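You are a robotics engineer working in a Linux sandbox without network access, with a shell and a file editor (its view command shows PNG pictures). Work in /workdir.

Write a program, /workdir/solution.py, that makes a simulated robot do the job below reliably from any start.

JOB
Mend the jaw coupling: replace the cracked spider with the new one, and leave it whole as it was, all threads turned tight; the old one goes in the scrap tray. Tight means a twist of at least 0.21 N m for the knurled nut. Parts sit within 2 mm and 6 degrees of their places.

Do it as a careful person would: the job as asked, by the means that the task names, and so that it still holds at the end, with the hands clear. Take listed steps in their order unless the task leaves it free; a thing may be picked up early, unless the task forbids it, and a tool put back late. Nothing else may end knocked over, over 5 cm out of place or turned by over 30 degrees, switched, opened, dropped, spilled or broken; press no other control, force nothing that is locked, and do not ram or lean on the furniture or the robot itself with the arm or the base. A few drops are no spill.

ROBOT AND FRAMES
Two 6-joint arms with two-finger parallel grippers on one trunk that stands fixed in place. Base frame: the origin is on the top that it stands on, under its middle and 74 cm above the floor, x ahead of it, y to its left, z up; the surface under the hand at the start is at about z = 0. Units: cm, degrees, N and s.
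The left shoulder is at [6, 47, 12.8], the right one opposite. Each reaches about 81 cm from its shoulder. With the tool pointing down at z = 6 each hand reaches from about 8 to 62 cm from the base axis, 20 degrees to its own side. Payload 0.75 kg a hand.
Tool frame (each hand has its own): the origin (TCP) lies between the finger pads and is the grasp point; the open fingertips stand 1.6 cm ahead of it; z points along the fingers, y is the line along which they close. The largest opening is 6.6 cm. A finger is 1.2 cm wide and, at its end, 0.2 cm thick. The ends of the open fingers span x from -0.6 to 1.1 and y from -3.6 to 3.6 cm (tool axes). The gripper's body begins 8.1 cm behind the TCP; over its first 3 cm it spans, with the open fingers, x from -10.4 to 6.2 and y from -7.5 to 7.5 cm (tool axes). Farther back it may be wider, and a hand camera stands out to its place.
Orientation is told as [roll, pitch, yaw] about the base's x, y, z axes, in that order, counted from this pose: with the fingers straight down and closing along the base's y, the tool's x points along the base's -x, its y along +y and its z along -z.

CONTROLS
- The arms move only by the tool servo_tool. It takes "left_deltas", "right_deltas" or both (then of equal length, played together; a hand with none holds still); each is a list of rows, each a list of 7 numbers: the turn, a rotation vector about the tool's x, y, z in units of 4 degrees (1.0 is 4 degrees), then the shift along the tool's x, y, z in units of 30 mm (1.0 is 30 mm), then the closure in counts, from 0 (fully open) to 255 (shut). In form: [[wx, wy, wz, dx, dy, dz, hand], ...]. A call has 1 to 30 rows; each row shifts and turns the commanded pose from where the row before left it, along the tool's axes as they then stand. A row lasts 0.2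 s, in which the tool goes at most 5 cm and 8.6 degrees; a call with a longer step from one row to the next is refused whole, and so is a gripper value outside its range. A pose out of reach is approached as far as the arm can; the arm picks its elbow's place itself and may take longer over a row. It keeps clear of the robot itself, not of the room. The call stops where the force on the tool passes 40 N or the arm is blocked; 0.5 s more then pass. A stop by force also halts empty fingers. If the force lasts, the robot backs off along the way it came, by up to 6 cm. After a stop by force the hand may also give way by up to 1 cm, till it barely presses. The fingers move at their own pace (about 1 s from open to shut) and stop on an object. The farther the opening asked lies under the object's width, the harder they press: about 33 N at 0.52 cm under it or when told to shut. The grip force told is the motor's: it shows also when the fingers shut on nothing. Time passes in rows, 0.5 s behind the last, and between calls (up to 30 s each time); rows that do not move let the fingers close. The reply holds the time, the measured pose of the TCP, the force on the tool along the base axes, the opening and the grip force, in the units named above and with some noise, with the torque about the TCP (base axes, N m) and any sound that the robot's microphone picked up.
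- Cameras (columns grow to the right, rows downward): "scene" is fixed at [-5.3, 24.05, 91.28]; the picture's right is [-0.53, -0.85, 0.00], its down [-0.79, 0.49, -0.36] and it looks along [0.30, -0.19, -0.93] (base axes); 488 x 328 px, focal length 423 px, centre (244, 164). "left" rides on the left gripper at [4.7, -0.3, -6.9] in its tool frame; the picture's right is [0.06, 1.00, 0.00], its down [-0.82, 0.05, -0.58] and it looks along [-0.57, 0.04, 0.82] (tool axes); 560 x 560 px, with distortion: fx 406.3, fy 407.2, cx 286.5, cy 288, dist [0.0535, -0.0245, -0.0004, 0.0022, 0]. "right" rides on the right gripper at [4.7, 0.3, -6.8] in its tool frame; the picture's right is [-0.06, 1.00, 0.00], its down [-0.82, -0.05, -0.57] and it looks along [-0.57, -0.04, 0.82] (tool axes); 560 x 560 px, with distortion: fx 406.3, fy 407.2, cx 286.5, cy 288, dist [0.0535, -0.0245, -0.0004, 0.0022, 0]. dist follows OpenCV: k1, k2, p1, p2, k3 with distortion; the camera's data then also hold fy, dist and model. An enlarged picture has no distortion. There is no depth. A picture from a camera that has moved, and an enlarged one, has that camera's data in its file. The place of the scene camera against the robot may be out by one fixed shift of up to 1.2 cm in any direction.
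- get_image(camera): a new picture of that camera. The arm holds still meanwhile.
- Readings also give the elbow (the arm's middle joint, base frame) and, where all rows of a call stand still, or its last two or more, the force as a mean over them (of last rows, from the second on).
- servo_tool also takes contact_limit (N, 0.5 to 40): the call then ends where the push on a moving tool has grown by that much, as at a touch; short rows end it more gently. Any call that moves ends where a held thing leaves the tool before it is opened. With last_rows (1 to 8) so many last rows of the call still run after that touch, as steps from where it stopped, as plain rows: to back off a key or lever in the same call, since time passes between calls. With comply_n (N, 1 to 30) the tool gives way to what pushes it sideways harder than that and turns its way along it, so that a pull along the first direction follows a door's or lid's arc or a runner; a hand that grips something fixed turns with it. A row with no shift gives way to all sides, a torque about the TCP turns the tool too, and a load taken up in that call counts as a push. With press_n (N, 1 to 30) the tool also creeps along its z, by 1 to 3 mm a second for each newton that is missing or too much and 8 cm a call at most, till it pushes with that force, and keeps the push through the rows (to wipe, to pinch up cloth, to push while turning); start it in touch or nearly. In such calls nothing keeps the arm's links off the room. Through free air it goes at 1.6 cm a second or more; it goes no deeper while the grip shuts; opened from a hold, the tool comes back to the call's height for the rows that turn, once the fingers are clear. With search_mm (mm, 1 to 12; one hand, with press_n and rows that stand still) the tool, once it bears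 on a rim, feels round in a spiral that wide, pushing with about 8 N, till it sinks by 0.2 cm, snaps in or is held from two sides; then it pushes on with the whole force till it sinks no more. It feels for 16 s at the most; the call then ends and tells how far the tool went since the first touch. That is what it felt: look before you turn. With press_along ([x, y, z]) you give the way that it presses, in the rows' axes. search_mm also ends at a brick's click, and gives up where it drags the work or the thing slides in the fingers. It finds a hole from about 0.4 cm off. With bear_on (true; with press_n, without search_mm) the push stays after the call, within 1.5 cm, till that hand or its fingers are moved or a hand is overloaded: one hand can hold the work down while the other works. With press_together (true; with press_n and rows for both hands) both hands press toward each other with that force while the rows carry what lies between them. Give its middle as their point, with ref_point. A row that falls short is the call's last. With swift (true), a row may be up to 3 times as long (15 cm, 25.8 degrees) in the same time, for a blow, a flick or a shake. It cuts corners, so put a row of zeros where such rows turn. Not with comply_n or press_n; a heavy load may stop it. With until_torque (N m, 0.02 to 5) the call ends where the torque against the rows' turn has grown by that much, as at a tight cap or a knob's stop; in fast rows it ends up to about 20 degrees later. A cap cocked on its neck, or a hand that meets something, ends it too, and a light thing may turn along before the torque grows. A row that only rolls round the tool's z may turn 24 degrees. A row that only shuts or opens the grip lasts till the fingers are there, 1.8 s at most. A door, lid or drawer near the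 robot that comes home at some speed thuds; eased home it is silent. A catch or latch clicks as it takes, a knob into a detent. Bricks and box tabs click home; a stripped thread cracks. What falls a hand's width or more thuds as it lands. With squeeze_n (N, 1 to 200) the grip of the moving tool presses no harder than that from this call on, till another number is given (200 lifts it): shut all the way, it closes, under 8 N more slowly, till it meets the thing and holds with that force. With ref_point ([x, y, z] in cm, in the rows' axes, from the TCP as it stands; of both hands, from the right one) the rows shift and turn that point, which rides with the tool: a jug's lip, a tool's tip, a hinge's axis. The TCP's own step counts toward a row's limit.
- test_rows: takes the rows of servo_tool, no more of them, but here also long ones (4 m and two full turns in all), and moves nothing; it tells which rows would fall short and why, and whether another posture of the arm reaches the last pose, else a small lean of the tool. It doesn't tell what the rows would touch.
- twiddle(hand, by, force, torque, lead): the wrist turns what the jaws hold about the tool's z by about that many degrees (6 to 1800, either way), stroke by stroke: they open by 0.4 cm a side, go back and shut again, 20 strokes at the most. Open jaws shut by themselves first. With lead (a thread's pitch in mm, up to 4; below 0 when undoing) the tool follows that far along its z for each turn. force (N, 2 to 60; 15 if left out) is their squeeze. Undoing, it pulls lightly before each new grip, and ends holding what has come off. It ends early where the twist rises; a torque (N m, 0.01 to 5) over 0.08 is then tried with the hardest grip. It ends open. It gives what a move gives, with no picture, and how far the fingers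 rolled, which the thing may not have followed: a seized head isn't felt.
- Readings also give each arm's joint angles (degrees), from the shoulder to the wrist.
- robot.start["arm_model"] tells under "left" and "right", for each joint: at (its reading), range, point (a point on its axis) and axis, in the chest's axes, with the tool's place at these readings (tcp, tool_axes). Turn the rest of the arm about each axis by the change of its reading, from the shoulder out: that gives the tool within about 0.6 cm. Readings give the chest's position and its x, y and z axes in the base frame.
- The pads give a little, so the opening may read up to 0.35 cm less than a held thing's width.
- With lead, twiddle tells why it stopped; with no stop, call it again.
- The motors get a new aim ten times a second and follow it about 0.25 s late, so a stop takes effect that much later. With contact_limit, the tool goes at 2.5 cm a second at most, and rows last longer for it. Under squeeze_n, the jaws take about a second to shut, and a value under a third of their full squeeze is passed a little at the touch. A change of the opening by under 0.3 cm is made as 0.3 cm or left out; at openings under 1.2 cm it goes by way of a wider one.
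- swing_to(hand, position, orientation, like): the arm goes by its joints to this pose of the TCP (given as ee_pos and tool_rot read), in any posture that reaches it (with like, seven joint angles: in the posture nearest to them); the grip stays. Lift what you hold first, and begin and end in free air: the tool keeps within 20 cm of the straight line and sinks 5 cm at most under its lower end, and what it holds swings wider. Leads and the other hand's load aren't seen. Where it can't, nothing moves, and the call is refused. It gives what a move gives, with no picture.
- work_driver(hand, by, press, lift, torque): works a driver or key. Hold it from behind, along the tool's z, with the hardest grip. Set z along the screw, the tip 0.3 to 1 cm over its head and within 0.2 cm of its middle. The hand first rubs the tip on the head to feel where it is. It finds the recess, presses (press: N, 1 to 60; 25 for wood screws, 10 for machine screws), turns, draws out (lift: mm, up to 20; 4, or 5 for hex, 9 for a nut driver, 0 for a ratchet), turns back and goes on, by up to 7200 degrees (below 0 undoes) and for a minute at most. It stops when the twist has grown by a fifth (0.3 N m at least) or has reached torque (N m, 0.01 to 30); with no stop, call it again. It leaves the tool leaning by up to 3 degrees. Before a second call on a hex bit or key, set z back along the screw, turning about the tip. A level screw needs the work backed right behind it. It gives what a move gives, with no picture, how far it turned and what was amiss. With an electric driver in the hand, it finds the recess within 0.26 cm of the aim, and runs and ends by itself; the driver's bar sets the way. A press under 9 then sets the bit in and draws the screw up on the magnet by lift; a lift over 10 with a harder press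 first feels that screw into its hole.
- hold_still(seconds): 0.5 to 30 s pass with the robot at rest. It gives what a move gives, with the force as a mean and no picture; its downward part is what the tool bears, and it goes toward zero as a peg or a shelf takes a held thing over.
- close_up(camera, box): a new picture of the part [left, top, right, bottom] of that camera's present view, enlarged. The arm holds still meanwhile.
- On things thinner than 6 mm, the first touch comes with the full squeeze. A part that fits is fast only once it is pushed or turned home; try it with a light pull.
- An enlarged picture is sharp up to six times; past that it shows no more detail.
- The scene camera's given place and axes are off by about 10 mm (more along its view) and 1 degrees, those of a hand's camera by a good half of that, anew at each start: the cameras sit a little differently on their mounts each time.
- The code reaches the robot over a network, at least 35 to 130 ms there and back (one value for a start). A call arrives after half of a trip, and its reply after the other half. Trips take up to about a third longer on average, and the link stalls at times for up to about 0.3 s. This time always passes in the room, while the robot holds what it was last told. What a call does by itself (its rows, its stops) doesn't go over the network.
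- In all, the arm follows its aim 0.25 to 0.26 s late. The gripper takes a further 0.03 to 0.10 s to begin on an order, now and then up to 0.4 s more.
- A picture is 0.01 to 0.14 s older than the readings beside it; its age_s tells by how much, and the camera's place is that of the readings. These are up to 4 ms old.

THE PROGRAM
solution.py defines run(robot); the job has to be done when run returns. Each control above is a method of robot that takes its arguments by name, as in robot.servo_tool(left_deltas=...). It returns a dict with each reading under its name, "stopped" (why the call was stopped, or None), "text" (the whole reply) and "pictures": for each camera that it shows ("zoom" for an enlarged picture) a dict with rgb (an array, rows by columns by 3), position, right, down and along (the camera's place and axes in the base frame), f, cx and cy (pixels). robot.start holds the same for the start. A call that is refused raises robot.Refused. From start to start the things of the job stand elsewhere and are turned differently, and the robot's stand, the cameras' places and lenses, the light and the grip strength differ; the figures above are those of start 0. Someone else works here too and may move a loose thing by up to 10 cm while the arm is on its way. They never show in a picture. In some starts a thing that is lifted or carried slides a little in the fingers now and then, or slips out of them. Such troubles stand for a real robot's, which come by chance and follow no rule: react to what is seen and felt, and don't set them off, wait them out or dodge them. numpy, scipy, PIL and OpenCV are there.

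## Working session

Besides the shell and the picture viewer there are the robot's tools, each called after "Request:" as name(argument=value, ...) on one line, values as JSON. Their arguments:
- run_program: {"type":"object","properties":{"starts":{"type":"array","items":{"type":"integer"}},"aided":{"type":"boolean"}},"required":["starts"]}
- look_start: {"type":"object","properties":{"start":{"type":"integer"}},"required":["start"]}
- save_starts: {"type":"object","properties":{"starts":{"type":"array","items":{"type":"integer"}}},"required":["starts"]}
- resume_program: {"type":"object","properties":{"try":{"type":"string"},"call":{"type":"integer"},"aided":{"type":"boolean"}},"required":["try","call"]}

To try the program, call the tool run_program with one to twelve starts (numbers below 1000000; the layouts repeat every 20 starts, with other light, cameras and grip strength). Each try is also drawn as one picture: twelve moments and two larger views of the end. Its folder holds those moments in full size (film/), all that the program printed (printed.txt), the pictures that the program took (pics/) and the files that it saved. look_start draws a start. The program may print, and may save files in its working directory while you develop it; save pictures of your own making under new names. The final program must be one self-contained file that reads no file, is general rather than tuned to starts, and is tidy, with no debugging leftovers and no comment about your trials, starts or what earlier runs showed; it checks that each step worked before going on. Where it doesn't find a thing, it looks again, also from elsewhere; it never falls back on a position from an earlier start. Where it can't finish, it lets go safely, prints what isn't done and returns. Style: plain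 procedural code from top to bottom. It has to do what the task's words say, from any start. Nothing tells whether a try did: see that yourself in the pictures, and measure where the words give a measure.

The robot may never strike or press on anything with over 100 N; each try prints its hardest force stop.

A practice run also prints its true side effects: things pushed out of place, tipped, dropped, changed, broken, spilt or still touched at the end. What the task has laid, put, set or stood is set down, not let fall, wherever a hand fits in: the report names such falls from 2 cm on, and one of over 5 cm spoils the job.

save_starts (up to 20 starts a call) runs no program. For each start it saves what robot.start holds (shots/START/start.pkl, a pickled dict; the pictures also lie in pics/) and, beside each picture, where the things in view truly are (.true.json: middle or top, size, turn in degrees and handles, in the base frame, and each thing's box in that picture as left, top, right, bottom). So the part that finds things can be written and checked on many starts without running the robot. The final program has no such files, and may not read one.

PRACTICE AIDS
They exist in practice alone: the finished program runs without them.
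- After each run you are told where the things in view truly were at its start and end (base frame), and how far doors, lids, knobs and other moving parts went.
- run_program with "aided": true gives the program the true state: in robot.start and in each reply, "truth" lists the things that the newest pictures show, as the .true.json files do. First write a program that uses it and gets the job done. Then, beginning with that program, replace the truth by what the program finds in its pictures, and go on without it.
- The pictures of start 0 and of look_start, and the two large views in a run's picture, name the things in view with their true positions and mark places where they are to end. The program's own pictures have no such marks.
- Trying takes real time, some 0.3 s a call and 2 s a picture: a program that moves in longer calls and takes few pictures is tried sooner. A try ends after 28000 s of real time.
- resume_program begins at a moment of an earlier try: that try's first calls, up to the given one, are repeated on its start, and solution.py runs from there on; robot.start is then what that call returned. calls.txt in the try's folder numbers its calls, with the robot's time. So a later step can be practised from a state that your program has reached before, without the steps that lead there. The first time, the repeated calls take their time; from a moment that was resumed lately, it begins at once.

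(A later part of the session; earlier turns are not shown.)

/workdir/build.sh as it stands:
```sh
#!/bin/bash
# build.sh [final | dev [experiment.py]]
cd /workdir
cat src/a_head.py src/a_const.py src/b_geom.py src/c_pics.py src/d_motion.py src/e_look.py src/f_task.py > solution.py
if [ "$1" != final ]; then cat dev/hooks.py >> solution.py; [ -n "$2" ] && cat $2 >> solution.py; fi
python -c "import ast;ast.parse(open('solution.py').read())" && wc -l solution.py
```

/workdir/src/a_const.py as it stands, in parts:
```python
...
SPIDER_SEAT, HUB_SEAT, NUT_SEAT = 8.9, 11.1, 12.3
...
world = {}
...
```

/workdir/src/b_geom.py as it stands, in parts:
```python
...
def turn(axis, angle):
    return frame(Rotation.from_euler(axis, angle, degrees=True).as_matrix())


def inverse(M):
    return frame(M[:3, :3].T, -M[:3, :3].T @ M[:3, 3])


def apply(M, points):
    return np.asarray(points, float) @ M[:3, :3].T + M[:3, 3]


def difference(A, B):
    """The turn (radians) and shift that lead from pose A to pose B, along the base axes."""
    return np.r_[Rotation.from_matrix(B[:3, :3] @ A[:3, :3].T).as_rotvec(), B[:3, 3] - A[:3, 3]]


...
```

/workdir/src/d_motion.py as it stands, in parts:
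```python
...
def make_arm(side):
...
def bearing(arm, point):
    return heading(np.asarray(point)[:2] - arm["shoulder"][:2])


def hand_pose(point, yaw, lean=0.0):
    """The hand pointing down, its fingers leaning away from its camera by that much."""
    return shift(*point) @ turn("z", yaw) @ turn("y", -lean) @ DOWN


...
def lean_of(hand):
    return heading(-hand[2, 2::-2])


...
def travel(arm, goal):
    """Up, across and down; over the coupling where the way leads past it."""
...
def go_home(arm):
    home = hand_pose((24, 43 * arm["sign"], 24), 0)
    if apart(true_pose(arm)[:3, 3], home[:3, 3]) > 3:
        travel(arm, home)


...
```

```bash
cd /workdir; sed -n 331,600p src/f_task.py; cat dev/hooks.py; cat dev/xdrop.py
```

```text
            return
        lift_to(arm, meshes_at + 0.3)
    lower_to(arm, [0, 0, meshes_at - 0.5], yaw, step=0.3, slack=0.08)


def put_on_shaft(arm):
    part = arm["holds"]
    seat_yaw = world["slot_yaw"] if part["legs"] else heading(world["fixture"][:3, 0])
    period, twists, meshes_at = {
        NUT["name"]: (10, [], NUT_SEAT + THREAD_LENGTH),
        HUB["name"]: (120, range(-60, 61, 5), SPIDER_SEAT + HUB["height"]),
        NEW["name"]: (60, range(-28, 33, 4), JAW_TOP + NEW["height"])}[part["name"]]
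    yaw, clear = shaft_yaw(arm, seat_yaw + np.arange(0, 360, period)), STUD_TOP + part["height"] + 0.8
    travel(arm, holding_at(arm, at_coupling() + [0, 0, clear + 0.7], yaw))
    measure_at_shaft(arm)
    settle(arm, holding_at(arm, at_coupling() + [0, 0, clear], yaw), 0.15)
    if not get_over_stud(arm, yaw, meshes_at):
        lift_to(arm, clear + 1.0)
        put_aside(arm, [arm])
        raise Mishap(f"the {part['name']} does not go over the stud")
    mesh(arm, yaw, sorted(twists, key=abs), meshes_at)
    let_go(arm)


def carry(arm, part, M, target, deliver):
    """Pick a part up and deliver it. If the arm cannot reach the target, or holds the part in an
    awkward way, it goes by way of the table."""
    world["tried"].append(true_pose(arm))
    pick_up(arm, part, M)
    world["tried"].clear()
    if stretch(arm, target) > 57.3:
        put_aside(arm, world["arms"])
    elif tumbled(M) or not -1 < arm["lean"] < 20:
        put_aside(arm, [arm])
    else:
        deliver(arm)


def free_hands():
    for arm in world["arms"]:
        if arm["holds"]:
            put_aside(arm, [arm])
        elif arm["closure"] or true_pose(arm)[2, 3] < 15:
            let_go(arm)


# ---------------------------------------------------------------- the nut

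def roll(arm, angle, pace=20.0, **options):
    """Turn the wrist alone, counterclockwise as seen from above."""
    count = int(np.ceil(abs(angle) / pace)) + 1
    return send(arm, [np.array([0, 0, -angle / count / 4, 0, 0, 0])] * count, **options)


def twist_of(arm):
    return wrap(yaw_of(true_pose(arm)) - bearing(arm, arm["read"][:3, 3]))


def wind_back(arm, twist):
    """Open the fingers round the nut, raise them off the hub and turn the wrist to that twist."""
    set_opening(arm, 2 * NUT["radius"] + 1.8)
    rise = NUT_SEAT + 1.4 - true_pose(arm)[2, 3]
    if rise > 0:
        nudge(arm, np.array([0, 0, 0, 0, 0, rise]))
    for _ in range(3):
        if not roll(arm, twist - twist_of(arm))["stopped"]:
            return
    raise Mishap("the wrist cannot turn round the nut")


def grip_nut(arm, twist):
    """Shut the fingers on the nut, on its axis, with the wrist at that twist. Gives the nut's height."""
    axis, yaw = at_coupling(), bearing(arm, at_coupling()) + twist
    height = world["poses"][NUT["name"]][2, 3]
    from_above = true_pose(arm)[2, 3] > height + 1.9
    if from_above:
        settle(arm, hand_pose(axis + [0, 0, height + 2.4], yaw), 0.15)
    else:
        wind_back(arm, twist)
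    M = see_part(arm, NUT, world["poses"][NUT["name"]])
    if M is None or not on_shaft(M):
        raise Mishap("the nut is not on the stud")
    level = max(M[2, 3] + 0.6, NUT_SEAT + 0.8)
    if from_above:
        settle(arm, hand_pose(axis + [0, 0, height + 2.0], yaw), 0.15)
        if not climb(arm, axis + [0, 0, level + 0.2], give=1.1):
            raise Mishap("the fingers met something beside the nut")
    settle(arm, hand_pose(axis + [0, 0, level], yaw), 0.1)
    grip(arm, NUT)
    return M[2, 3]


def unscrew(arm):
    for _ in range(12):
        height = grip_nut(arm, -150)
        roll(arm, 300, pace=15)
        if height > NUT_SEAT + THREAD_LENGTH - 0.06:
            break
    wind_back(arm, 0)
    let_go(arm)


def run_down(arm):
    """Turn the nut down its thread, slowly near the end. Tells whether it has come to its seat."""
    for stroke in range(14):
        height = grip_nut(arm, 150)
        near = height < NUT_SEAT + 0.2
        if stroke >= 4 and height > NUT_SEAT + THREAD_LENGTH - 0.1:
            return False
        if height > NUT_SEAT + THREAD_LENGTH - 0.15:
            nudge(arm, np.array([0, 0, 0, 0, 0, -0.15]))
        if roll(arm, -300, pace=5 if near else 12, until_torque=0.12)["stopped"] and near:
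            return True
    return False


def feel_twist(arm):
    """Turn the wrist clockwise by a little. Gives the torque against it."""
    reply = send(arm, [np.array([0, 0, 0.35, 0, 0, 0]), np.zeros(6), np.zeros(6)])
    return -np.dot(reply[arm["side"] + "_torque"], arm["read"][:3, 2])


def wrench(arm, twist):
    """Twist the seated nut with the hardest grip till it is tight or the fingers slide round it.
    Gives the most it took, less the wrist's friction."""
    wind_back(arm, twist + 8)
    friction = np.mean([feel_twist(arm) for _ in range(4)][1:])
    grip_nut(arm, twist)
    felt, most, opening = [0.0], 0.0, arm["opening"]
    for _ in range(40):
        felt.append(feel_twist(arm) - friction)
        most = max(most, np.mean(felt[-2:]))
        sliding = arm["opening"] < opening - 0.14 or most > TIGHT and np.mean(felt[-2:]) < most - 0.1
        if most > TIGHTEN_TO or sliding:
            break
    return most


def tighten(arm):
    """Gives the twist that the nut has taken."""
    most = 0.0
    for twist in (60, 70, 80):
        most = max(most, wrench(arm, twist))
        if most > TIGHTEN_TO - 0.02:
            break
    wind_back(arm, 0)
    return most


# ---------------------------------------------------------------- the steps of the job
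# Each step looks first. It tells that it is done, or else does a round of work and is called again.

def get_ready():
    for arm in world["arms"]:
        if "mount" not in arm:
            calibrate_camera(arm)
    find_fixture()
    survey()
    for part in (NUT, HUB, OLD):
        world["poses"][part["name"]] = world["fixture"] @ shift(z=part["seat"])
    world["slot_yaw"] = heading(world["fixture"][:3, 0])
    return True


def take_off(part):
    world["open_face"] = part["rests_on"]
    arm, M = hover_over(part, at_coupling())
    if min(apart(M[:3, 3], place) for place in (at_coupling(), world["poses"]["tray"][:3, 3])) > 9:
        return True
    if part is NUT and on_shaft(M):
        unscrew(arm)
        arm, M = hover_over(part, at_coupling())
    carry(arm, part, M, at_coupling(), lambda arm: put_aside(arm, [arm]))
    return False


def scrap_old_spider():
    arm, M = hover_over(OLD, world["poses"]["tray"][:3, 3])
    around = apply(M, ring(3.5, -OLD["height"]))
    if M[2, 3] < TRAY_RIM and not tumbled(M) and share(look(arm), "brass", around) > 0.55:
        return True
    if on_shaft(M) and M[2, 3] < JAW_TOP + 1.0:
        world["slot_yaw"] += 30 * round((heading(M[:3, 0]) - world["slot_yaw"]) / 30)
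    carry(arm, OLD, M, world["poses"]["tray"][:3, 3], put_in_tray)
    return False


def put_on(part):
    world["open_face"] = part["rests_on"]
    arm, M = hover_over(part, at_coupling())
    if on_shaft(M) and M[2, 3] < part["seat"] + 0.25 and not tumbled(M):
        return True
    carry(arm, part, M, at_coupling(), put_on_shaft)
    return False


def fasten_nut():
    """A nut that drops on to the hub before it is turned has not taken the thread: it is upside down."""
    world["open_face"] = NUT["rests_on"]
    arm, M = hover_over(NUT, at_coupling())
    if not on_shaft(M) or M[2, 3] > NUT_SEAT + THREAD_LENGTH + 0.3 or tilt_of(M) > 6:
        world.pop("twist", None)
        carry(arm, NUT, M, at_coupling(), put_on_shaft)
    elif M[2, 3] < NUT_SEAT + 0.3 and "twist" not in world:
        world["poses"][NUT["name"]] = turned_over(NUT, M)
    elif M[2, 3] < NUT_SEAT + 0.2 and world["twist"] > TIGHT + 0.04:
        return True
    else:
        world["twist"] = 0.0
        if run_down(arm):
            world["twist"] = tighten(arm)
        else:
            unscrew(arm)
            del world["twist"]
            arm, M = hover_over(NUT, at_coupling())
            carry(arm, NUT, M, at_coupling(), put_on_shaft)
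    return False


def clear_hands():
    use(None)
    return True


STEPS = [("find the coupling, the tray and the new spider", get_ready),
         ("take off the nut", lambda: take_off(NUT)),
         ("take off the upper hub", lambda: take_off(HUB)),
         ("put the cracked spider in the scrap tray", scrap_old_spider),
         ("put in the new spider", lambda: put_on(NEW)),
         ("put back the upper hub", lambda: put_on(HUB)),
         ("put back the nut and turn it tight", fasten_nut),
         ("make sure that the cracked spider lies in the tray", scrap_old_spider),
         ("draw the hands clear", clear_hands)]


def see_through(step, rounds=12):
    for _ in range(rounds):
        try:
            if "free" in world:
                free_hands()
            if step():
                return
        except Mishap as mishap:
            print(f"Trying again: {mishap}.")
    raise Unfinished("it did not work in many tries")


def give_up():
    """Set down what is held and draw the hands back, as far as that can be done."""
    for action in (free_hands, free_hands, clear_hands):
        try:
            action()
        except (Mishap, Unfinished, world["robot"].Refused) as trouble:
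            print(f"While letting go: {trouble}.")


def run(robot):
    world.clear()
    world.update(robot=robot, poses={}, open_face=HUB_SEAT, tall=np.zeros((0, 3)), tried=[])
    world["arms"] = [make_arm("right"), make_arm("left")]
    for number, (_, step) in enumerate(STEPS):
        try:
            see_through(step)
        except (Unfinished, robot.Refused) as trouble:
            print(f"Stopped: {trouble}. Not done: " + "; ".join(words for words, _ in STEPS[number:]) + ".")
            give_up()
            return
    print(f"The coupling is mended. The nut took a twist of {world['twist']:.2f} N m.")


# ======== DEV HOOKS
import pickle as _pk, traceback as _tb, time as _time
np.set_printoptions(suppress=True, linewidth=200)
_D = dict(n=0, t=0, looks=[], truth=None, depth=0, calls=0)
def _f(M):
    if M is None: return 'None'
    return f"{M[:3,3].round(2)} yaw {heading(M[:3,0]):.1f} tilt {tilt_of(M):.1f}"
_print = print
def _log(*a):
    with open('log.txt', 'a') as f: _print(f"[{_D['calls']} {_D['t']:.0f}s]" + ' ' * _D['depth'], *a, file=f)
def print(*a): _print(f"[{_D['calls']}]", *a); _log('>>', *a)
def _truth(name):
    key = {'nut': 'knurled nut', 'upper hub': 'upper coupling hub', 'tray': 'scrap tray'}.get(name, name)
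    for t in _D['truth'] or []:
        if t['name'] == key: return f"TRUE {t['centre']} {t['yaw']} {t['tilt']}"
    return ''
class _Robot:
    def __init__(s, r): s.r = r; s.start = r.start; s.Refused = r.Refused
    def __getattr__(s, k):
        def call(**kw):
            fake = False
            if k == 'servo_tool' and _D.get('drop') is not None:
                key = [x for x in kw if x.endswith('_deltas')][0]; rows = kw[key]
                if _D['drop'] < len(rows):
                    i = _D['drop']; _D['drop'] = None; fake = True
                    kw[key] = rows[:i] + [r[:6] + [0] for r in (rows + [[0.0] * 7] * 2)[i:i + 2]] + [[0.0] * 6 + [0]] * 2 + [[0.0] * 6 + [255]] * 8
                else: _D['drop'] -= len(rows)
            rep = getattr(s.r, k)(**kw); _D['calls'] += 1
            if fake: rep = dict(rep, stopped='left the tool (dev drop)')
            if _D['calls'] > _D.get('max_calls', 2200): raise KeyError('too many calls')
            _D['t'] = rep.get('time', _D['t'])
            if rep.get('pictures'):
                _D['truth'] = rep.get('truth'); _D['pic'] = list(rep['pictures'].values())[0]
            extra = [l for l in rep['text'].split('\n') if not l.startswith(('left_', 'right_', 'time', 'chest', 'left joints', 'right joints'))]
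            if k not in ('get_image', 'close_up') and (rep.get('stopped') or k != 'servo_tool' or 'reach' in rep['text'] or 'eard' in rep['text'] or 'ound' in rep['text']):
                _log('!!', k, rep.get('stopped'), extra)
            _D['rep'] = rep
            return rep
        return call
def _wrap(name, before=None, after=None):
    fn = globals()[name]
    def w(*a, **k):
        c0 = _D['calls']
        if before: _log(name, before(*a, **k)); _D['depth'] += 1
        try: r = fn(*a, **k)
        finally:
            if before: _D['depth'] -= 1
        if after:
            s = after(r, _D['calls'] - c0, *a, **k)
            if s is not None: _log(name, '->', s)
        return r
    globals()[name] = w
def _look_after(v, n, arm):
    p = {k: x for k, x in _D['pic'].items() if k != 'rgb'}
    p['png'] = cv2.imencode('.png', _D['pic']['rgb'])[1]
    _D['looks'].append(dict(call=_D['calls'], pic=p, arm={k: (x.copy() if hasattr(x, 'copy') else x) for k, x in arm.items()}, truth=_D['truth'],
                            face=world.get('open_face'), fixture=world.get('fixture'), poses=dict(world['poses'])))
_wrap('look', after=_look_after)
_q = []
_fit0 = fit
def fit(*a, **k):
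    r = _fit0(*a, **k); _q.append(r[1]); return r
def _qs():
    s = f"q {max(_q):.2f}/{len(_q)}" if _q else ''; _q.clear(); return s
def _err(arm, goal):
    e = difference(true_pose(arm), goal); return f"{e[3:].round(2)} {np.degrees(e[:3]).round(1)}"
_wrap('calibrate_camera', after=lambda r, n, arm: (arm['side'], _qs(), difference(arm['given_mount'], arm['mount']).round(3).tolist()))
_wrap('fit_fixture', after=lambda r, n, v, s, face, d: f"{_qs()} " + ('None' if r is None else f"{_f(r @ shift(z=12.6))}"))
_wrap('meet_fixture', before=lambda arm, g: (arm['side'], _f(g)), after=lambda r, n, arm, g: (r, arm['offset'].round(2).tolist(), np.degrees(difference(np.eye(4), arm['skew'])[:3]).round(1).tolist()))
_see0 = see_part
def see_part(arm, part, guess):
    n = len(_D['looks']); M = _see0(arm, part, guess); _D['looks'][n].update(part=part['name'], guess=guess, result=M); return M
_wrap('see_part', after=lambda r, n, arm, part, g: f"{part['name']} {_qs()} {_f(r)} {_truth(part['name'])}")
_wrap('see_in_hand', after=lambda r, n, arm: f"{_qs()} op {arm['opening']} {arm['in_hand'][:3,3].round(2)} at {_f(held_pose(arm))} {_truth(arm['holds']['name'])}")
_wrap('see_tray', after=lambda r, n, v, g: f"{_f(r[0])} {r[1]:.2f} {_truth('tray')}")
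_wrap('settle', after=lambda r, n, arm, goal, *a, **k: f"n={n} {_err(arm, goal)}")
_wrap('climb', after=lambda r, n, arm, h, **k: f"{r} n={n} to {h.round(2)} at {true_pose(arm)[:3,3].round(2)}" + (f" part {_f(held_pose(arm))}" if arm['holds'] else ''))
_wrap('survey', after=lambda r, n: ({k: _f(M) for k, M in world['poses'].items()}, len(world['tall'])))
_wrap('free_spot', after=lambda r, n, *a: r)
_wrap('roll', after=lambda r, n, arm, angle, *a, **k: f"{angle:.0f} q6 {arm['joints'][6]} op {arm['opening']} T {r[arm['side'] + '_torque']} F {r[arm['side'] + '_ft_force']} at {true_pose(arm)[:3,3].round(2)}" if arm['closure'] == 255 else None)
_wrap('hover_over', before=lambda part, t: part['name'], after=lambda r, n, part, t: f"{r[0]['side']} yaw {yaw_of(true_pose(r[0])):.0f} lean {r[0]['lean']:.0f}")
_wrap('pick_up', before=lambda arm, part, M: part['name'], after=lambda r, n, arm, *a: f"opening {arm['opening']}")
for _n in ('put_in_tray', 'unscrew'): _wrap(_n, before=lambda arm: arm['side'])
_wrap('measure_at_shaft', after=lambda r, n, arm: f"{(r[:3,3]-world['fixture'][:3,3]).round(2)} yaw {heading(r[:3,0]):.1f} tilt {tilt_of(r):.1f} op {arm['opening']}")
_wrap('match_shape', after=lambda r, n, v, part, place, floor: f"{_f(r[0])} toward {heading(r[0][:3,2]):.0f} q {r[1]:.2f} floor {floor}")
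_wrap('let_go', before=lambda arm: _f(held_pose(arm)) + f" lean {lean_of(true_pose(arm)):.0f}" if arm['holds'] else '')
_wrap('set_down', before=lambda arm, p, *a: p.round(1))
def _ckpt(*a, **k):
    _pk.dump({k: x for k, x in world.items() if k != 'robot'}, open(f"ckpt_{_D['calls']}.pkl", 'wb')); return 'CKPT'
for _n in ('take_off', 'put_on', 'put_on_shaft', 'run_down', 'tighten'): _wrap(_n, before=_ckpt)
_wrap('feel_twist', after=lambda r, n, arm: f"{r:.2f} op {arm['opening']}")
_wrap('grip_nut', after=lambda r, n, arm, *a, **k: f"{r:.2f} op {arm['opening']}")
_V = True
_run0 = run
def _restore(robot, path):
    world.clear(); world.update(_pk.load(open(path, 'rb'))); world['robot'] = robot
    for arm in world['arms']:
        if arm['holds']: arm['holds'] = [p for p in (NUT, HUB, OLD, NEW) if p['name'] == arm['holds']['name']][0]
def run(robot):
    robot = _Robot(robot)
    try: (globals().get('_experiment') or _run0)(robot)
    except Exception as e: _log(_tb.format_exc()); print('CRASH', repr(e)[:200])
    finally:
        _pk.dump(_D['looks'], open('looks.pkl', 'wb')); _ckpt(); _log('end; cpu', round(_time.process_time()))
def _resume(robot, run, ckpt, call=None):
    import glob
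    d = glob.glob(f'/workdir/runs/{run:03d}_*')[0]
    _restore(robot, f'{d}/ckpt_{ckpt}.pkl'); _D['calls'] = call or ckpt
    robot.start = dict(robot.start); robot.start.setdefault('chest position', [0, 0, 12.8])
    if call:
        l = [l for l in _pk.load(open(d + '/looks.pkl', 'rb')) if l['call'] == call][0]
        arm = [a for a in world['arms'] if a['side'] == l['arm']['side']][0]
        arm.update(l['arm']); world.update(poses=l['poses'], open_face=l['face'])
        if arm['holds']: arm['holds'] = [p for p in (NUT, HUB, OLD, NEW) if p['name'] == arm['holds']['name']][0]
        return arm
import random
def _true(part):
    key = {'nut': 'knurled nut', 'upper hub': 'upper coupling hub'}.get(part['name'], part['name'])
    for t in _D['truth'] or []:
        if t['name'] == key: return t
def _drop(arm, part, rnd):
    a = rnd.uniform(100, 280) if arm['side'] == 'right' else rnd.uniform(80, 260)
    out = apply(turn('z', a), [1, 0, 0]); top = STUD_TOP + part['height'] + 0.8
    yaw = heading(held_pose(arm)[:3, 0]) + wrap(bearing(arm, at_coupling()) - yaw_of(true_pose(arm)))
    travel(arm, holding_at(arm, at_coupling() + [0, 0, top + 0.5] + rnd.uniform(0, 2.5) * out, yaw))
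    _D['drop'] = rnd.choice([1, 2, 2, 3, 3, 4] if part is not HUB else [1, 3, 4, 4, 5])
    try: move(arm, shift(*(15 * out)) @ true_pose(arm))
    except Mishap: pass
    _D['drop'] = None
    free_hands(); world['robot'].hold_still(seconds=3); go_home(arm); look_at_scene(); t = _true(part)
    if t and t['centre'][2] < -1: print('LOST', part['name']); world['poses'].pop(part['name']); return False
    t = t or dict(centre=None, tilt=None)
    _log('DROP', part['name'], t); return t
def _recover(part, t0):
    c0 = _D['calls']; note = ''
    for n in range(8):
        try:
            free_hands()
            arm, M = hover_over(part, at_coupling()); t = _true(part)
            if part is NUT and t and t['tilt'] > 160 and not tumbled(M) and M[2, 3] < 1.7 and apart(M[:3, 3], at_coupling()) > 11:
                world['poses']['nut'] = turned_over(NUT, M); note += ' flip'; continue
            if not tumbled(M) and min(apart(M[:3, 3], at_coupling()), apart(M[:3, 3], world['poses']['tray'][:3, 3])) > 9 and stretch(arm, at_coupling()) < 57.3 and -1 < arm['lean'] < 20:
                if t0: print(part['name'], t0['centre'], t0['tilt'], '-> tilt', t and t['tilt'], 'rounds', n, note, 'from call', c0)
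                return arm, M
            carry(arm, part, M, at_coupling(), lambda arm: put_aside(arm, [arm]))
        except Mishap as m: _log('mishap', m); note += ' M'
        except Unfinished as m: note += str(m); break
    print('FAILED', part['name'], t0 and (t0['centre'], t0['tilt']), note, 'from call', c0)
    world['poses'].pop(part['name'], None); return None, None
def _experiment(robot):
    _D['max_calls'] = 1500
    rnd = random.Random(SEED + int(abs(robot.start['left_ee_pos'][0] * 1000 + robot.start['right_ee_pos'][1] * 77777)))
    world.clear(); world.update(robot=robot, poses={}, open_face=HUB_SEAT, tall=np.zeros((0, 3)), tried=[]); world['arms'] = [make_arm('right'), make_arm('left')]
    get_ready()
    for part, n in ((NUT, 3), (NEW, 3), (HUB, 2)):
        if part is not NEW: see_through(lambda: take_off(part))
        t = None
        for i in range(n + 1):
            arm, M = _recover(part, t)
            if arm is None or i == n: break
            try:
                pick_up(arm, part, M); t = _drop(arm, part, rnd)
            except Mishap as m: _log('mishap', m); t = None; continue
            if not t: break
SEED = 3
```

```bash
cd /workdir; grep -l "meet the robot" runs/*/log.txt; for f in $(grep -l "meet the robot" runs/028*/log.txt); do echo $f; grep -n "meet the robot" $f | head -5 | cut -c1-400; done; for d in runs/028_*; do echo "== $d"; cat $d/printed.txt | cut -c1-200; done
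```

```text
runs/021_start1/log.txt
runs/021_start17/log.txt
runs/021_start4/log.txt
runs/021_start6/log.txt
runs/022_start10/log.txt
runs/022_start4/log.txt
runs/023_start9/log.txt
runs/024_start17/log.txt
runs/028_start10/log.txt
runs/028_start11/log.txt
runs/028_start17/log.txt
runs/028_start4/log.txt
runs/028_start5/log.txt
runs/028_start9/log.txt
runs/028_start10/log.txt
137:[231 309s]  !! servo_tool None ["left hand out of reach, approached as far as the arm can: row 4 (row 4: the arm would meet the robot's body; short by 1.0 cm and 0.0 degrees)"]
138:[232 310s]  !! servo_tool None ["left hand out of reach, approached as far as the arm can: row 1 (row 1: the arm would meet the robot's body; short by 1.7 cm and 1.0 degrees)"]
139:[233 310s]  !! servo_tool None ["left hand out of reach, approached as far as the arm can: row 1 (row 1: the arm would meet the robot's body; short by 1.8 cm and 1.0 degrees)"]
236:[423 561s]  !! servo_tool None ["left hand out of reach, approached as far as the arm can: row 4 (row 4: the arm would meet the robot's body; short by 2.2 cm and 1.0 degrees)"]
runs/028_start11/log.txt
195:[336 470s]  !! servo_tool None ["right hand out of reach, approached as far as the arm can: row 5 (row 5: the arm would meet the robot's body; short by 0.4 cm and 5.0 degrees)"]
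200:[338 471s]  !! servo_tool None ["right hand out of reach, approached as far as the arm can: row 1 (row 1: the arm would meet the robot's body; short by 0.8 cm and 1.0 degrees)"]
201:[339 472s]  !! servo_tool None ["right hand out of reach, approached as far as the arm can: row 1 (row 1: the arm would meet the robot's body; short by 0.8 cm and 1.0 degrees)"]
202:[340 473s]  !! servo_tool None ["right hand out of reach, approached as far as the arm can: row 1 (row 1: the arm would meet the robot's body; short by 0.8 cm and 1.0 degrees)"]
203:[341 474s]  !! servo_tool None ["right hand out of reach, approached as far as the arm can: row 1 (row 1: the arm would meet the robot's body; short by 0.8 cm and 1.0 degrees)"]
runs/028_start17/log.txt
175:[312 449s]  !! servo_tool None ["right hand out of reach, approached as far as the arm can: row 6 (row 6: the arm would meet the robot's body; short by 0.1 cm and 4.0 degrees)"]
179:[314 451s]  !! servo_tool None ["right hand out of reach, approached as far as the arm can: row 1 (row 1: the arm would meet the robot's body; short by 1.1 cm and 2.0 degrees)"]
180:[315 451s]  !! servo_tool None ["right hand out of reach, approached as far as the arm can: row 1 (row 1: the arm would meet the robot's body; short by 0.9 cm and 2.0 degrees)"]
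181:[316 452s]  !! servo_tool None ["right hand out of reach, approached as far as the arm can: row 1 (row 1: the arm would meet the robot's body; short by 1.0 cm and 2.0 degrees)"]
196:[332 480s]  !! servo_tool None ["right hand out of reach, approached as far as the arm can: row 17 (row 17: the arm would meet the robot's body; short by 0.1 cm and 4.0 degrees)"]
runs/028_start4/log.txt
118:[204 291s]  !! servo_tool None ["right hand out of reach, approached as far as the arm can: row 4 (row 4: the arm would meet the robot's body; short by 0.8 cm and 1.0 degrees)", 'stops so far: 1, the hardest at 47 N']
119:[205 292s]  !! servo_tool None ["right hand out of reach, approached as far as the arm can: row 1 (row 1: the arm would meet the robot's body; short by 0.7 cm and 1.0 degrees)", 'stops so far: 1, the hardest at 47 N']
120:[206 292s]  !! servo_tool None ["right hand out of reach, approached as far as the arm can: row 2 (row 2: the arm would meet the robot's body; short by 0.8 cm and 1.0 degrees)", 'stops so far: 1, the hardest at 47 N']
121:[207 293s]  !! servo_tool None ["right hand out of reach, approached as far as the arm can: row 1 (row 1: the arm would meet the robot's body; short by 0.8 cm and 1.0 degrees)", 'stops so far: 1, the hardest at 47 N']
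122:[208 294s]  !! servo_tool None ["right hand out of reach, approached as far as the arm can: row 1 (row 1: the arm would meet the robot's body; short by 0.8 cm and 1.0 degrees)", 'stops so far: 1, the hardest at 47 N']
runs/028_start5/log.txt
165:[303 443s]  !! servo_tool None ["right hand out of reach, approached as far as the arm can: row 4 (row 4: the arm would meet the robot's body; short by 1.7 cm and 0.0 degrees)"]
166:[304 444s]  !! servo_tool None ["right hand out of reach, approached as far as the arm can: row 1 (row 1: the arm would meet the robot's body; short by 2.4 cm and 1.0 degrees)"]
167:[305 445s]  !! servo_tool None ["right hand out of reach, approached as far as the arm can: row 1 (row 1: the arm would meet the robot's body; short by 2.2 cm and 1.0 degrees)"]
runs/028_start9/log.txt
285:[500 687s]  !! servo_tool None ["right hand out of reach, approached as far as the arm can: row 2 (row 2: the arm would meet the robot's body; short by 1.7 cm and 0.0 degrees)"]
286:[501 688s]  !! servo_tool None ["right hand out of reach, approached as far as the arm can: row 1 (row 1: the arm would meet the robot's body; short by 2.3 cm and 0.0 degrees)"]
287:[502 688s]  !! servo_tool None ["right hand out of reach, approached as far as the arm can: row 1 (row 1: the arm would meet the robot's body; short by 2.2 cm and 0.0 degrees)"]
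== runs/028_start0
[259] FAILED nut ([46.0, 27.6, 1.5], 90) the nut is nowhere to be seen from call 213
[314] new spider [35.1, 14.3, 0.8] 0 -> tilt 0 rounds 0  from call 303
[395] new spider [28.9, 28.7, 3.3] 99 -> tilt None rounds 1  from call 340
[480] new spider [10.2, 14.8, 2.7] 90 -> tilt 0 rounds 1  from call 422
[627] upper hub [3.3, 9.3, 1.7] 0 -> tilt 0 rounds 1  from call 564
[795] upper hub [2.8, 7.1, 1.7] 180 -> tilt 4 rounds 3  from call 664
== runs/028_start1
[197] LOST nut
[331] new spider [5.6, 6.5, 2.7] 90 -> tilt 0 rounds 2  from call 222
[359] new spider None None -> tilt None rounds 0  from call 353
[446] new spider [40.0, 2.8, 1.4] 15 -> tilt 0 rounds 1  from call 380
[474] Trying again: the upper hub slipped out of the fingers.
[603] upper hub [33.0, -18.6, 2.7] 90 -> tilt 0 rounds 1  from call 551
[683] upper hub [13.8, 16.1, 1.7] 0 -> tilt 0 rounds 1  from call 623
== runs/028_start10
[141] Trying again: the nut slipped out of the fingers.
[239] nut None None -> tilt None rounds 0  from call 229
[333] FAILED new spider (None, None) the new spider is nowhere to be seen from call 295
[467] upper hub [14.8, 4.6, 2.7] 90 -> tilt 0 rounds 1  from call 421
[535] FAILED upper hub ([-3.9, -8.2, 1.7], 180) the upper hub is nowhere to be seen from call 489
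== runs/028_start11
[278] nut [10.5, -7.3, 0.6] 180 -> tilt None rounds 3  flip M from call 191
[298] LOST nut
[337] new spider [7.6, -4.3, 0.8] 180 -> tilt 180 rounds 0  from call 326
[651] upper hub [27.3, -23.2, 1.7] 180 -> tilt 0 rounds 2  M from call 579
== runs/028_start12
[216] nut [19.1, 0.7, 0.6] 0 -> tilt 0 rounds 0  from call 210
[293] nut [10.6, -22.8, 1.5] 90 -> tilt 0 rounds 1  from call 239
[421] nut [-1.6, 9.7, 0.6] 180 -> tilt 0 rounds 3  flip from call 319
[537] new spider [38.8, 4.2, 2.7] 90 -> tilt None rounds 1  from call 458
[615] new spider [25.6, -17.4, 1.6] 18 -> tilt 0 rounds 1  from call 560
== runs/028_start17
[284] nut [19.0, -11.7, 0.6] 180 -> tilt 0 rounds 3  flip from call 193
[378] FAILED nut ([-3.3, -11.8, 1.5], 90)  M Mthe nut is nowhere to be seen from call 302
[460] new spider [11.4, -4.1, 0.8] 180 -> tilt 180 rounds 1  M from call 408
[492] new spider [19.0, -12.5, 0.8] 0 -> tilt 0 rounds 0  from call 486
[525] new spider [13.8, -26.8, 0.8] 180 -> tilt 180 rounds 0  from call 516
[609] upper hub [34.1, -24.8, 1.7] 0 -> tilt 0 rounds 0  from call 600
[727] upper hub [34.5, -18.2, 2.7] 90 -> tilt 0 rounds 2  from call 634
== runs/028_start3
[146] Trying again: the nut slipped out of the fingers.
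[304] nut [6.7, -10.7, 0.6] 180 -> tilt 0 rounds 3  flip from call 218
[401] nut [29.3, -17.6, 0.6] 180 -> tilt 0 rounds 3  flip from call 325
[430] nut [21.1, -7.2, 0.6] 180 -> tilt 180 rounds 0  from call 423
[470] new spider None None -> tilt None rounds 0  from call 459
[506] new spider None None -> tilt None rounds 0  from call 494
[539] new spider None None -> tilt None rounds 0  from call 528
[573] Trying again: the upper hub slipped out of the fingers.
[881] FAILED upper hub (None, None)  M M M M M M M M from call 715
== runs/028_start4
[158] Trying again: the right hand met something.
[241] FAILED nut ([6.3, 1.7, 0.6], 180)  flip M M M M M M M from call 187
[278] FAILED new spider None  M M M M M M M M from call 241
[282] Trying again: the right arm was stopped on its way.
[286] Trying again: the right arm was stopped on its way.
[290] Trying again: the right arm was stopped on its way.
[294] Trying again: the right arm was stopped on its way.
[298] Trying again: the right arm was stopped on its way.
[302] Trying again: the right arm was stopped on its way.
[306] Trying again: the right arm was stopped on its way.
[310] Trying again: the right arm was stopped on its way.
[314] Trying again: the right arm was stopped on its way.
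[318] Trying again: the right arm was stopped on its way.
[322] Trying again: the right arm was stopped on its way.
[326] Trying again: the right arm was stopped on its way.
[326] CRASH Unfinished('it did not work in many tries')
== runs/028_start5
[219] nut [8.6, -11.6, 0.6] 0 -> tilt 0 rounds 0  from call 204
[244] nut [23.2, -10.1, 0.6] 0 -> tilt 0 rounds 0  from call 238
[268] LOST nut
[339] FAILED new spider ([-3.3, -8.1, 2.7], 90) the new spider is nowhere to be seen from call 295
[525] upper hub [27.8, 21.9, 3.1] 90 -> tilt 0 rounds 2  from call 420
[697] upper hub None None -> tilt 0 rounds 3  from call 544
== runs/028_start6
[131] Trying again: the nut slipped out of the fingers.
[228] nut None None -> tilt None rounds 0  from call 217
[380] nut [15.6, -7.9, 1.5] 90 -> tilt 0 rounds 5  M flip from call 249
[410] nut None None -> tilt None rounds 0  from call 399
[495] new spider None None -> tilt None rounds 1  from call 436
[551] new spider None None -> tilt None rounds 1  M from call 519
[618] new spider None None -> tilt None rounds 1  from call 569
[746] FAILED upper hub (None, None) the upper hub is nowhere to be seen from call 694
== runs/028_start7
[142] Trying again: the nut slipped out of the fingers.
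[240] nut [15.9, -5.2, 0.6] 0 -> tilt 0 rounds 0  from call 234
[374] nut [27.6, 9.4, 1.5] 90 -> tilt 0 rounds 2  M from call 263
[402] nut None None -> tilt None rounds 0  from call 396
[482] new spider None None -> tilt None rounds 1  M from call 431
[515] new spider None None -> tilt None rounds 0  from call 503
[606] new spider [2.5, -6.6, 2.7] 90 -> tilt 180 rounds 1  from call 542
[752] upper hub [11.7, 17.7, 2.4] 54 -> tilt 0 rounds 1  from call 691
[895] upper hub None None -> tilt 0 rounds 2  from call 776
== runs/028_start9
[273] nut [19.6, -12.8, 1.5] 90 -> tilt 0 rounds 2  M from call 188
[357] nut [8.2, -0.5, 0.6] 0 -> tilt 0 rounds 1  from call 315
[435] new spider [3.2, -32.7, 0.8] 180 -> tilt 180 rounds 1  from call 383
[467] new spider [12.9, -8.1, 0.8] 0 -> tilt 0 rounds 0  from call 455
[536] FAILED new spider ([5.0, -7.8, 0.8], 0) the new spider is nowhere to be seen from call 492
[720] FAILED upper hub ([24.4, -27.2, 2.7], 90) the upper hub is nowhere to be seen from call 614
```

```bash
cd /workdir; sed -n 105,135p runs/028_start4/log.txt | cut -c1-260; echo; sed -n 188,206p runs/028_start11/log.txt | cut -c1-260; echo;  sed -n 275,300p runs/028_start9/log.txt | cut -c1-260; echo; sed -n 128,142p runs/028_start10/log.txt | cut -c1-260
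```

```text
[182 252s] let_go 
[184 257s] !! hold_still None ['stops so far: 1, the hardest at 47 N']
[187 262s] DROP nut {'name': 'knurled nut', 'centre': [6.3, 1.7, 0.6], 'size': [2.9, 2.9, 1.2], 'yaw': -173.0, 'tilt': 180, 'foot_top_z': [0.0, 1.2]}
[187 262s] hover_over nut
[190 267s]  see_part -> nut q 0.80/2 [6.05 1.11 1.04] yaw -0.8 tilt 0.3 TRUE [6.3, 1.7, 0.6] -173.0 180
[194 274s]  see_part -> nut q 0.95/1 [6.54 1.68 1.43] yaw -0.8 tilt 1.7 TRUE [6.3, 1.7, 0.6] -173.0 180
[198 284s]  see_part -> nut q 0.86/1 [6.16 1.5  1.29] yaw -0.8 tilt 0.9 TRUE [6.3, 1.7, 0.6] -173.0 180
[198 284s] hover_over -> right yaw 14 lean -20
[198 284s] let_go 
[200 286s] hover_over nut
[202 287s]  see_part -> nut q 0.88/1 [6.16 1.65 0.29] yaw -0.8 tilt 178.3 TRUE [6.3, 1.7, 0.6] -173.0 180
[202 287s] hover_over -> right yaw 14 lean -40
[202 287s] pick_up nut
[204 291s]  !! servo_tool None ["right hand out of reach, approached as far as the arm can: row 4 (row 4: the arm would meet the robot's body; short by 0.8 cm and 1.0 degrees)", 'stops so far: 1, the hardest at 47 N']
[205 292s]  !! servo_tool None ["right hand out of reach, approached as far as the arm can: row 1 (row 1: the arm would meet the robot's body; short by 0.7 cm and 1.0 degrees)", 'stops so far: 1, the hardest at 47 N']
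[206 292s]  !! servo_tool None ["right hand out of reach, approached as far as the arm can: row 2 (row 2: the arm would meet the robot's body; short by 0.8 cm and 1.0 degrees)", 'stops so far: 1, the hardest at 47 N']
[207 293s]  !! servo_tool None ["right hand out of reach, approached as far as the arm can: row 1 (row 1: the arm would meet the robot's body; short by 0.8 cm and 1.0 degrees)", 'stops so far: 1, the hardest at 47 N']
[208 294s]  !! servo_tool None ["right hand out of reach, approached as far as the arm can: row 1 (row 1: the arm would meet the robot's body; short by 0.8 cm and 1.0 degrees)", 'stops so far: 1, the hardest at 47 N']
[208 294s]  settle -> n=6 [-1.29 -0.62 -1.65] [-2.7  0.7  1.1]
[209 294s]  see_part -> nut q 0.85/1 [6.2  1.65 0.15] yaw -0.8 tilt 178.0 TRUE [6.3, 1.7, 0.6] -173.0 180
[210 295s]  !! servo_tool None ["right hand out of reach, approached as far as the arm can: row 1 (row 1: the arm would meet the robot's body; short by 0.6 cm and 1.0 degrees)", 'stops so far: 1, the hardest at 47 N']
[211 296s]  !! servo_tool None ["right hand out of reach, approached as far as the arm can: row 1 (row 1: the arm would meet the robot's body; short by 0.7 cm and 2.0 degrees)", 'stops so far: 1, the hardest at 47 N']
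[212 297s]  !! servo_tool None ["right hand out of reach, approached as far as the arm can: row 1 (row 1: the arm would meet the robot's body; short by 0.7 cm and 2.0 degrees)", 'stops so far: 1, the hardest at 47 N']
[213 297s]  !! servo_tool None ["right hand out of reach, approached as far as the arm can: row 1 (row 1: the arm would meet the robot's body; short by 0.8 cm and 2.0 degrees)", 'stops so far: 1, the hardest at 47 N']
[214 298s]  !! servo_tool None ["right hand out of reach, approached as far as the arm can: row 1 (row 1: the arm would meet the robot's body; short by 0.8 cm and 2.0 degrees)", 'stops so far: 1, the hardest at 47 N']
[215 299s]  !! servo_tool None ["right hand out of reach, approached as far as the arm can: row 1 (row 1: the arm would meet the robot's body; short by 0.8 cm and 2.0 degrees)", 'stops so far: 1, the hardest at 47 N']
[215 299s]  settle -> n=6 [-1.25 -0.6   0.06] [-2.7  0.7  1.1]
[216 300s]  !! servo_tool None ["right hand out of reach, approached as far as the arm can: row 1 (row 1: the arm would meet the robot's body; short by 0.7 cm and 0.0 degrees)", 'stops so far: 1, the hardest at 47 N']
[217 300s]  !! servo_tool None ["right hand out of reach, approached as far as the arm can: row 1 (row 1: the arm would meet the robot's body; short by 0.7 cm and 0.0 degrees)", 'stops so far: 1, the hardest at 47 N']
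[217 300s]  climb -> False n=2 to [6.97 1.82 1.74] at [8.21 2.42 5.77]
[217 300s] mishap the fingers met something beside the nut

[321 440s] !! hold_still None []
[321 440s] let_go 
[323 445s] !! hold_still None []
[326 450s] DROP new spider {'name': 'new spider', 'centre': [7.6, -4.3, 0.8], 'size': [5.3, 5.6, 1.5], 'yaw': -23.0, 'tilt': 180, 'foot_top_z': [0.0, 1.5]}
[326 450s] hover_over new spider
[329 455s]  see_part -> new spider q 0.00/120 None TRUE [7.6, -4.3, 0.8] -23.0 180
[335 468s]  see_part -> new spider q 1.00/1 [ 7.31 -4.02  1.76] yaw 124.5 tilt 0.5 TRUE [7.6, -4.3, 0.8] -23.0 180
[336 470s]  !! servo_tool None ["right hand out of reach, approached as far as the arm can: row 5 (row 5: the arm would meet the robot's body; short by 0.4 cm and 5.0 degrees)"]
[337 470s]  see_part -> new spider q 1.00/1 [ 7.2  -4.22  1.65] yaw 124.5 tilt 0.4 TRUE [7.6, -4.3, 0.8] -23.0 180
[337 470s] hover_over -> right yaw -202 lean -0
[337 470s] >> new spider [7.6, -4.3, 0.8] 180 -> tilt 180 rounds 0  from call 326
[337 470s] pick_up new spider
[338 471s]  !! servo_tool None ["right hand out of reach, approached as far as the arm can: row 1 (row 1: the arm would meet the robot's body; short by 0.8 cm and 1.0 degrees)"]
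[339 472s]  !! servo_tool None ["right hand out of reach, approached as far as the arm can: row 1 (row 1: the arm would meet the robot's body; short by 0.8 cm and 1.0 degrees)"]
[340 473s]  !! servo_tool None ["right hand out of reach, approached as far as the arm can: row 1 (row 1: the arm would meet the robot's body; short by 0.8 cm and 1.0 degrees)"]
[341 474s]  !! servo_tool None ["right hand out of reach, approached as far as the arm can: row 1 (row 1: the arm would meet the robot's body; short by 0.8 cm and 1.0 degrees)"]
[342 474s]  !! servo_tool None ["right hand out of reach, approached as far as the arm can: row 1 (row 1: the arm would meet the robot's body; short by 0.8 cm and 1.0 degrees)"]
[343 475s]  !! servo_tool None ["right hand out of reach, approached as far as the arm can: row 1 (row 1: the arm would meet the robot's body; short by 0.7 cm and 1.0 degrees)"]
[343 475s]  settle -> n=6 [-0.48  0.18 -3.69] [-0.2 -4.5 -3.2]

[478 636s]  settle -> n=2 [-0.02  0.03  0.06] [0.1 0.3 0.2]
[479 636s]  see_part -> new spider q 1.00/1 [12.64 -7.64  1.46] yaw -166.6 tilt 0.3 TRUE [12.9, -8.1, 0.8] -77.0 0
[483 641s] pick_up -> opening 5.15
[486 655s] !! servo_tool left the tool (dev drop) ['heard: thud']
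[487 658s] !! hold_still None []
[487 658s] let_go 
[489 663s] !! hold_still None []
[492 669s] DROP new spider {'name': 'new spider', 'centre': [5.0, -7.8, 0.8], 'size': [5.3, 5.6, 1.5], 'yaw': -138.0, 'tilt': 0, 'foot_top_z': [0.0, 1.5]}
[492 669s] hover_over new spider
[495 675s]  see_part -> new spider q 0.00/120 None TRUE [5.0, -7.8, 0.8] -138.0 0
[500 687s]  !! servo_tool None ["right hand out of reach, approached as far as the arm can: row 2 (row 2: the arm would meet the robot's body; short by 1.7 cm and 0.0 degrees)"]
[501 688s]  !! servo_tool None ["right hand out of reach, approached as far as the arm can: row 1 (row 1: the arm would meet the robot's body; short by 2.3 cm and 0.0 degrees)"]
[502 688s]  !! servo_tool None ["right hand out of reach, approached as far as the arm can: row 1 (row 1: the arm would meet the robot's body; short by 2.2 cm and 0.0 degrees)"]
[507 697s]  see_part -> new spider q 0.00/120 None TRUE [5.0, -7.8, 0.8] -138.0 0
[536 740s] >> FAILED new spider ([5.0, -7.8, 0.8], 0) the new spider is nowhere to be seen from call 492
[536 740s] take_off CKPT
[536 740s]  hover_over upper hub
[540 747s]   fit_fixture -> q 0.81/1 [23.71 -4.65 12.52] yaw 0.9 tilt 0.1
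[540 747s]   see_part -> upper hub q 0.91/1 [23.72 -4.69 11.21] yaw 1.0 tilt 0.6 TRUE [24.0, -5.0, 9.4] -90.0 0
[540 747s]  hover_over -> right yaw 67 lean -0
[540 747s]  pick_up upper hub
[544 751s]   settle -> n=4 [ 0.07 -0.04  0.08] [-0.1 -0.4 -0.7]
[545 751s]   fit_fixture -> q 0.88/1 [23.72 -4.67 12.64] yaw 1.0 tilt 0.1
[545 751s]   see_part -> upper hub q 0.92/1 [23.72 -4.68 11.2 ] yaw 1.0 tilt 0.6 TRUE [24.0, -5.0, 9.4] -90.0 0
[545 751s]   settle -> n=0 [ 0.06 -0.04  0.  ] [-0.2 -0.2 -0.7]
[549 754s]   climb -> True n=4 to [23.8 -4.5 11.2] at [23.72 -4.59 10.99]

[216 275s]  settle -> n=0 [0.02 0.05 0.01] [-0.1 -0.1  0.3]
[217 275s]  see_part -> nut q 0.73/48 [31.78 33.05  1.08] yaw 30.3 tilt 1.5 TRUE [31.6, 34.0, 0.6] 168.0 0
[220 280s] pick_up -> opening 2.89
[223 289s] !! servo_tool left the tool (dev drop) ['heard: thud']
[224 292s] !! hold_still None []
[224 292s] let_go 
[226 297s] !! hold_still None []
[229 302s] DROP nut {'centre': None, 'tilt': None}
[229 302s] hover_over nut
[231 309s]  !! servo_tool None ["left hand out of reach, approached as far as the arm can: row 4 (row 4: the arm would meet the robot's body; short by 1.0 cm and 0.0 degrees)"]
[232 310s]  !! servo_tool None ["left hand out of reach, approached as far as the arm can: row 1 (row 1: the arm would meet the robot's body; short by 1.7 cm and 1.0 degrees)"]
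[233 310s]  !! servo_tool None ["left hand out of reach, approached as far as the arm can: row 1 (row 1: the arm would meet the robot's body; short by 1.8 cm and 1.0 degrees)"]
[239 322s]  see_part -> nut q 0.85/9 [14.49  6.61  1.2 ] yaw -69.8 tilt 0.4 
[239 322s] hover_over -> left yaw -2 lean -0
[239 322s] >> nut None None -> tilt None rounds 0  from call 229
```

```bash
cd /workdir; cat dev/ed.py; cat > dev/xpost.py <<'EOF'
def _experiment(robot):
    import random, re
    rnd = random.Random(1)
    world.clear(); world.update(robot=robot, poses={}, open_face=HUB_SEAT, tall=np.zeros((0, 3)), tried=[]); world['arms'] = [make_arm('right'), make_arm('left')]
    arm = world['arms'][0]
    go_home(world['arms'][1])
    travel(arm, hand_pose((22, -12, 12), 0))
    out = []
    for i in range(700):
        r, a = rnd.uniform(4, 17), rnd.uniform(-150, 60)
        p = apply(turn('z', a), [r, 0, rnd.uniform(1.5, 11)])
        yaw = bearing(arm, p) + rnd.uniform(-150, 150)
        goal = hand_pose(p, yaw, rnd.choice([0, 0, 0, -20, -40, 22, 32]))
        mid = hand_pose((22, -12, 12), bearing(arm, (22, -12)) + (yaw - bearing(arm, p)) / 2)
        mid2 = hand_pose(p * [(r + 12) / r, (r + 12) / r, 1], yaw, lean_of(goal))
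        rows, last = [], arm['aim']
        for pose in (mid, mid2, goal):
            step = difference(np.eye(4), inverse(last) @ pose); last = pose
            rows.append([float(v) for v in np.r_[np.degrees(step[:3]) / 4, step[3:] / 3]] + [0])
        rep = robot.r.test_rows(right_deltas=rows)
        out.append((goal, rep['text']))
    _pk.dump(out, open('post.pkl', 'wb'))
EOF
./build.sh dev dev/xpost.py
```

```text
def sub(p,pairs):
    p='/workdir/'+p;s=open(p).read()
    for a,b in pairs:
        assert s.count(a)>=1,(p,a)
        s=s.replace(a,b)
    open(p,'w').write(s)
def cut(p,a,b,new):
    p='/workdir/'+p;s=open(p).read();i=s.index(a);j=s.index(b,i) if b else len(s)
    open(p,'w').write(s[:i]+new+s[j:])
1789 solution.py
```

Request:
run_program(starts=[0], aided=true)

```text
start 0: the program ran to its end; ended at 74 s after 703 calls; force stops 0; side effects: none; picture: runs/029_start0/film.png
truly, at the start (base frame, cm): new spider middle [21.5, -6.6, 0.8], turned 156.0 degrees; upper coupling hub middle [29.0, 5.0, 9.4], turned -90.0 degrees; knurled nut middle [29.0, 5.0, 11.7], turned -90.0 degrees; cracked spider middle [29.0, 5.0, 8.2], turned -90.0 degrees; scrap top [25.7, 23.2, 0.4], turned -53.0 degrees; scrap tray middle [25.7, 23.2, 1.5], turned -53.0 degrees; leaflet middle [53.0, 9.4, 13.3], turned -103.0 degrees
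truly, at the end (base frame, cm): new spider middle [21.5, -6.6, 0.8], turned 156.0 degrees; upper coupling hub middle [29.0, 5.0, 9.4], turned -90.0 degrees; knurled nut middle [29.0, 5.0, 11.7], turned -90.0 degrees; cracked spider middle [29.0, 5.0, 8.2], turned -90.0 degrees; scrap top [25.7, 23.2, 0.4], turned -53.0 degrees; scrap tray middle [25.7, 23.2, 1.5], turned -53.0 degrees; leaflet middle [53.0, 9.4, 13.3], turned -103.0 degrees
```

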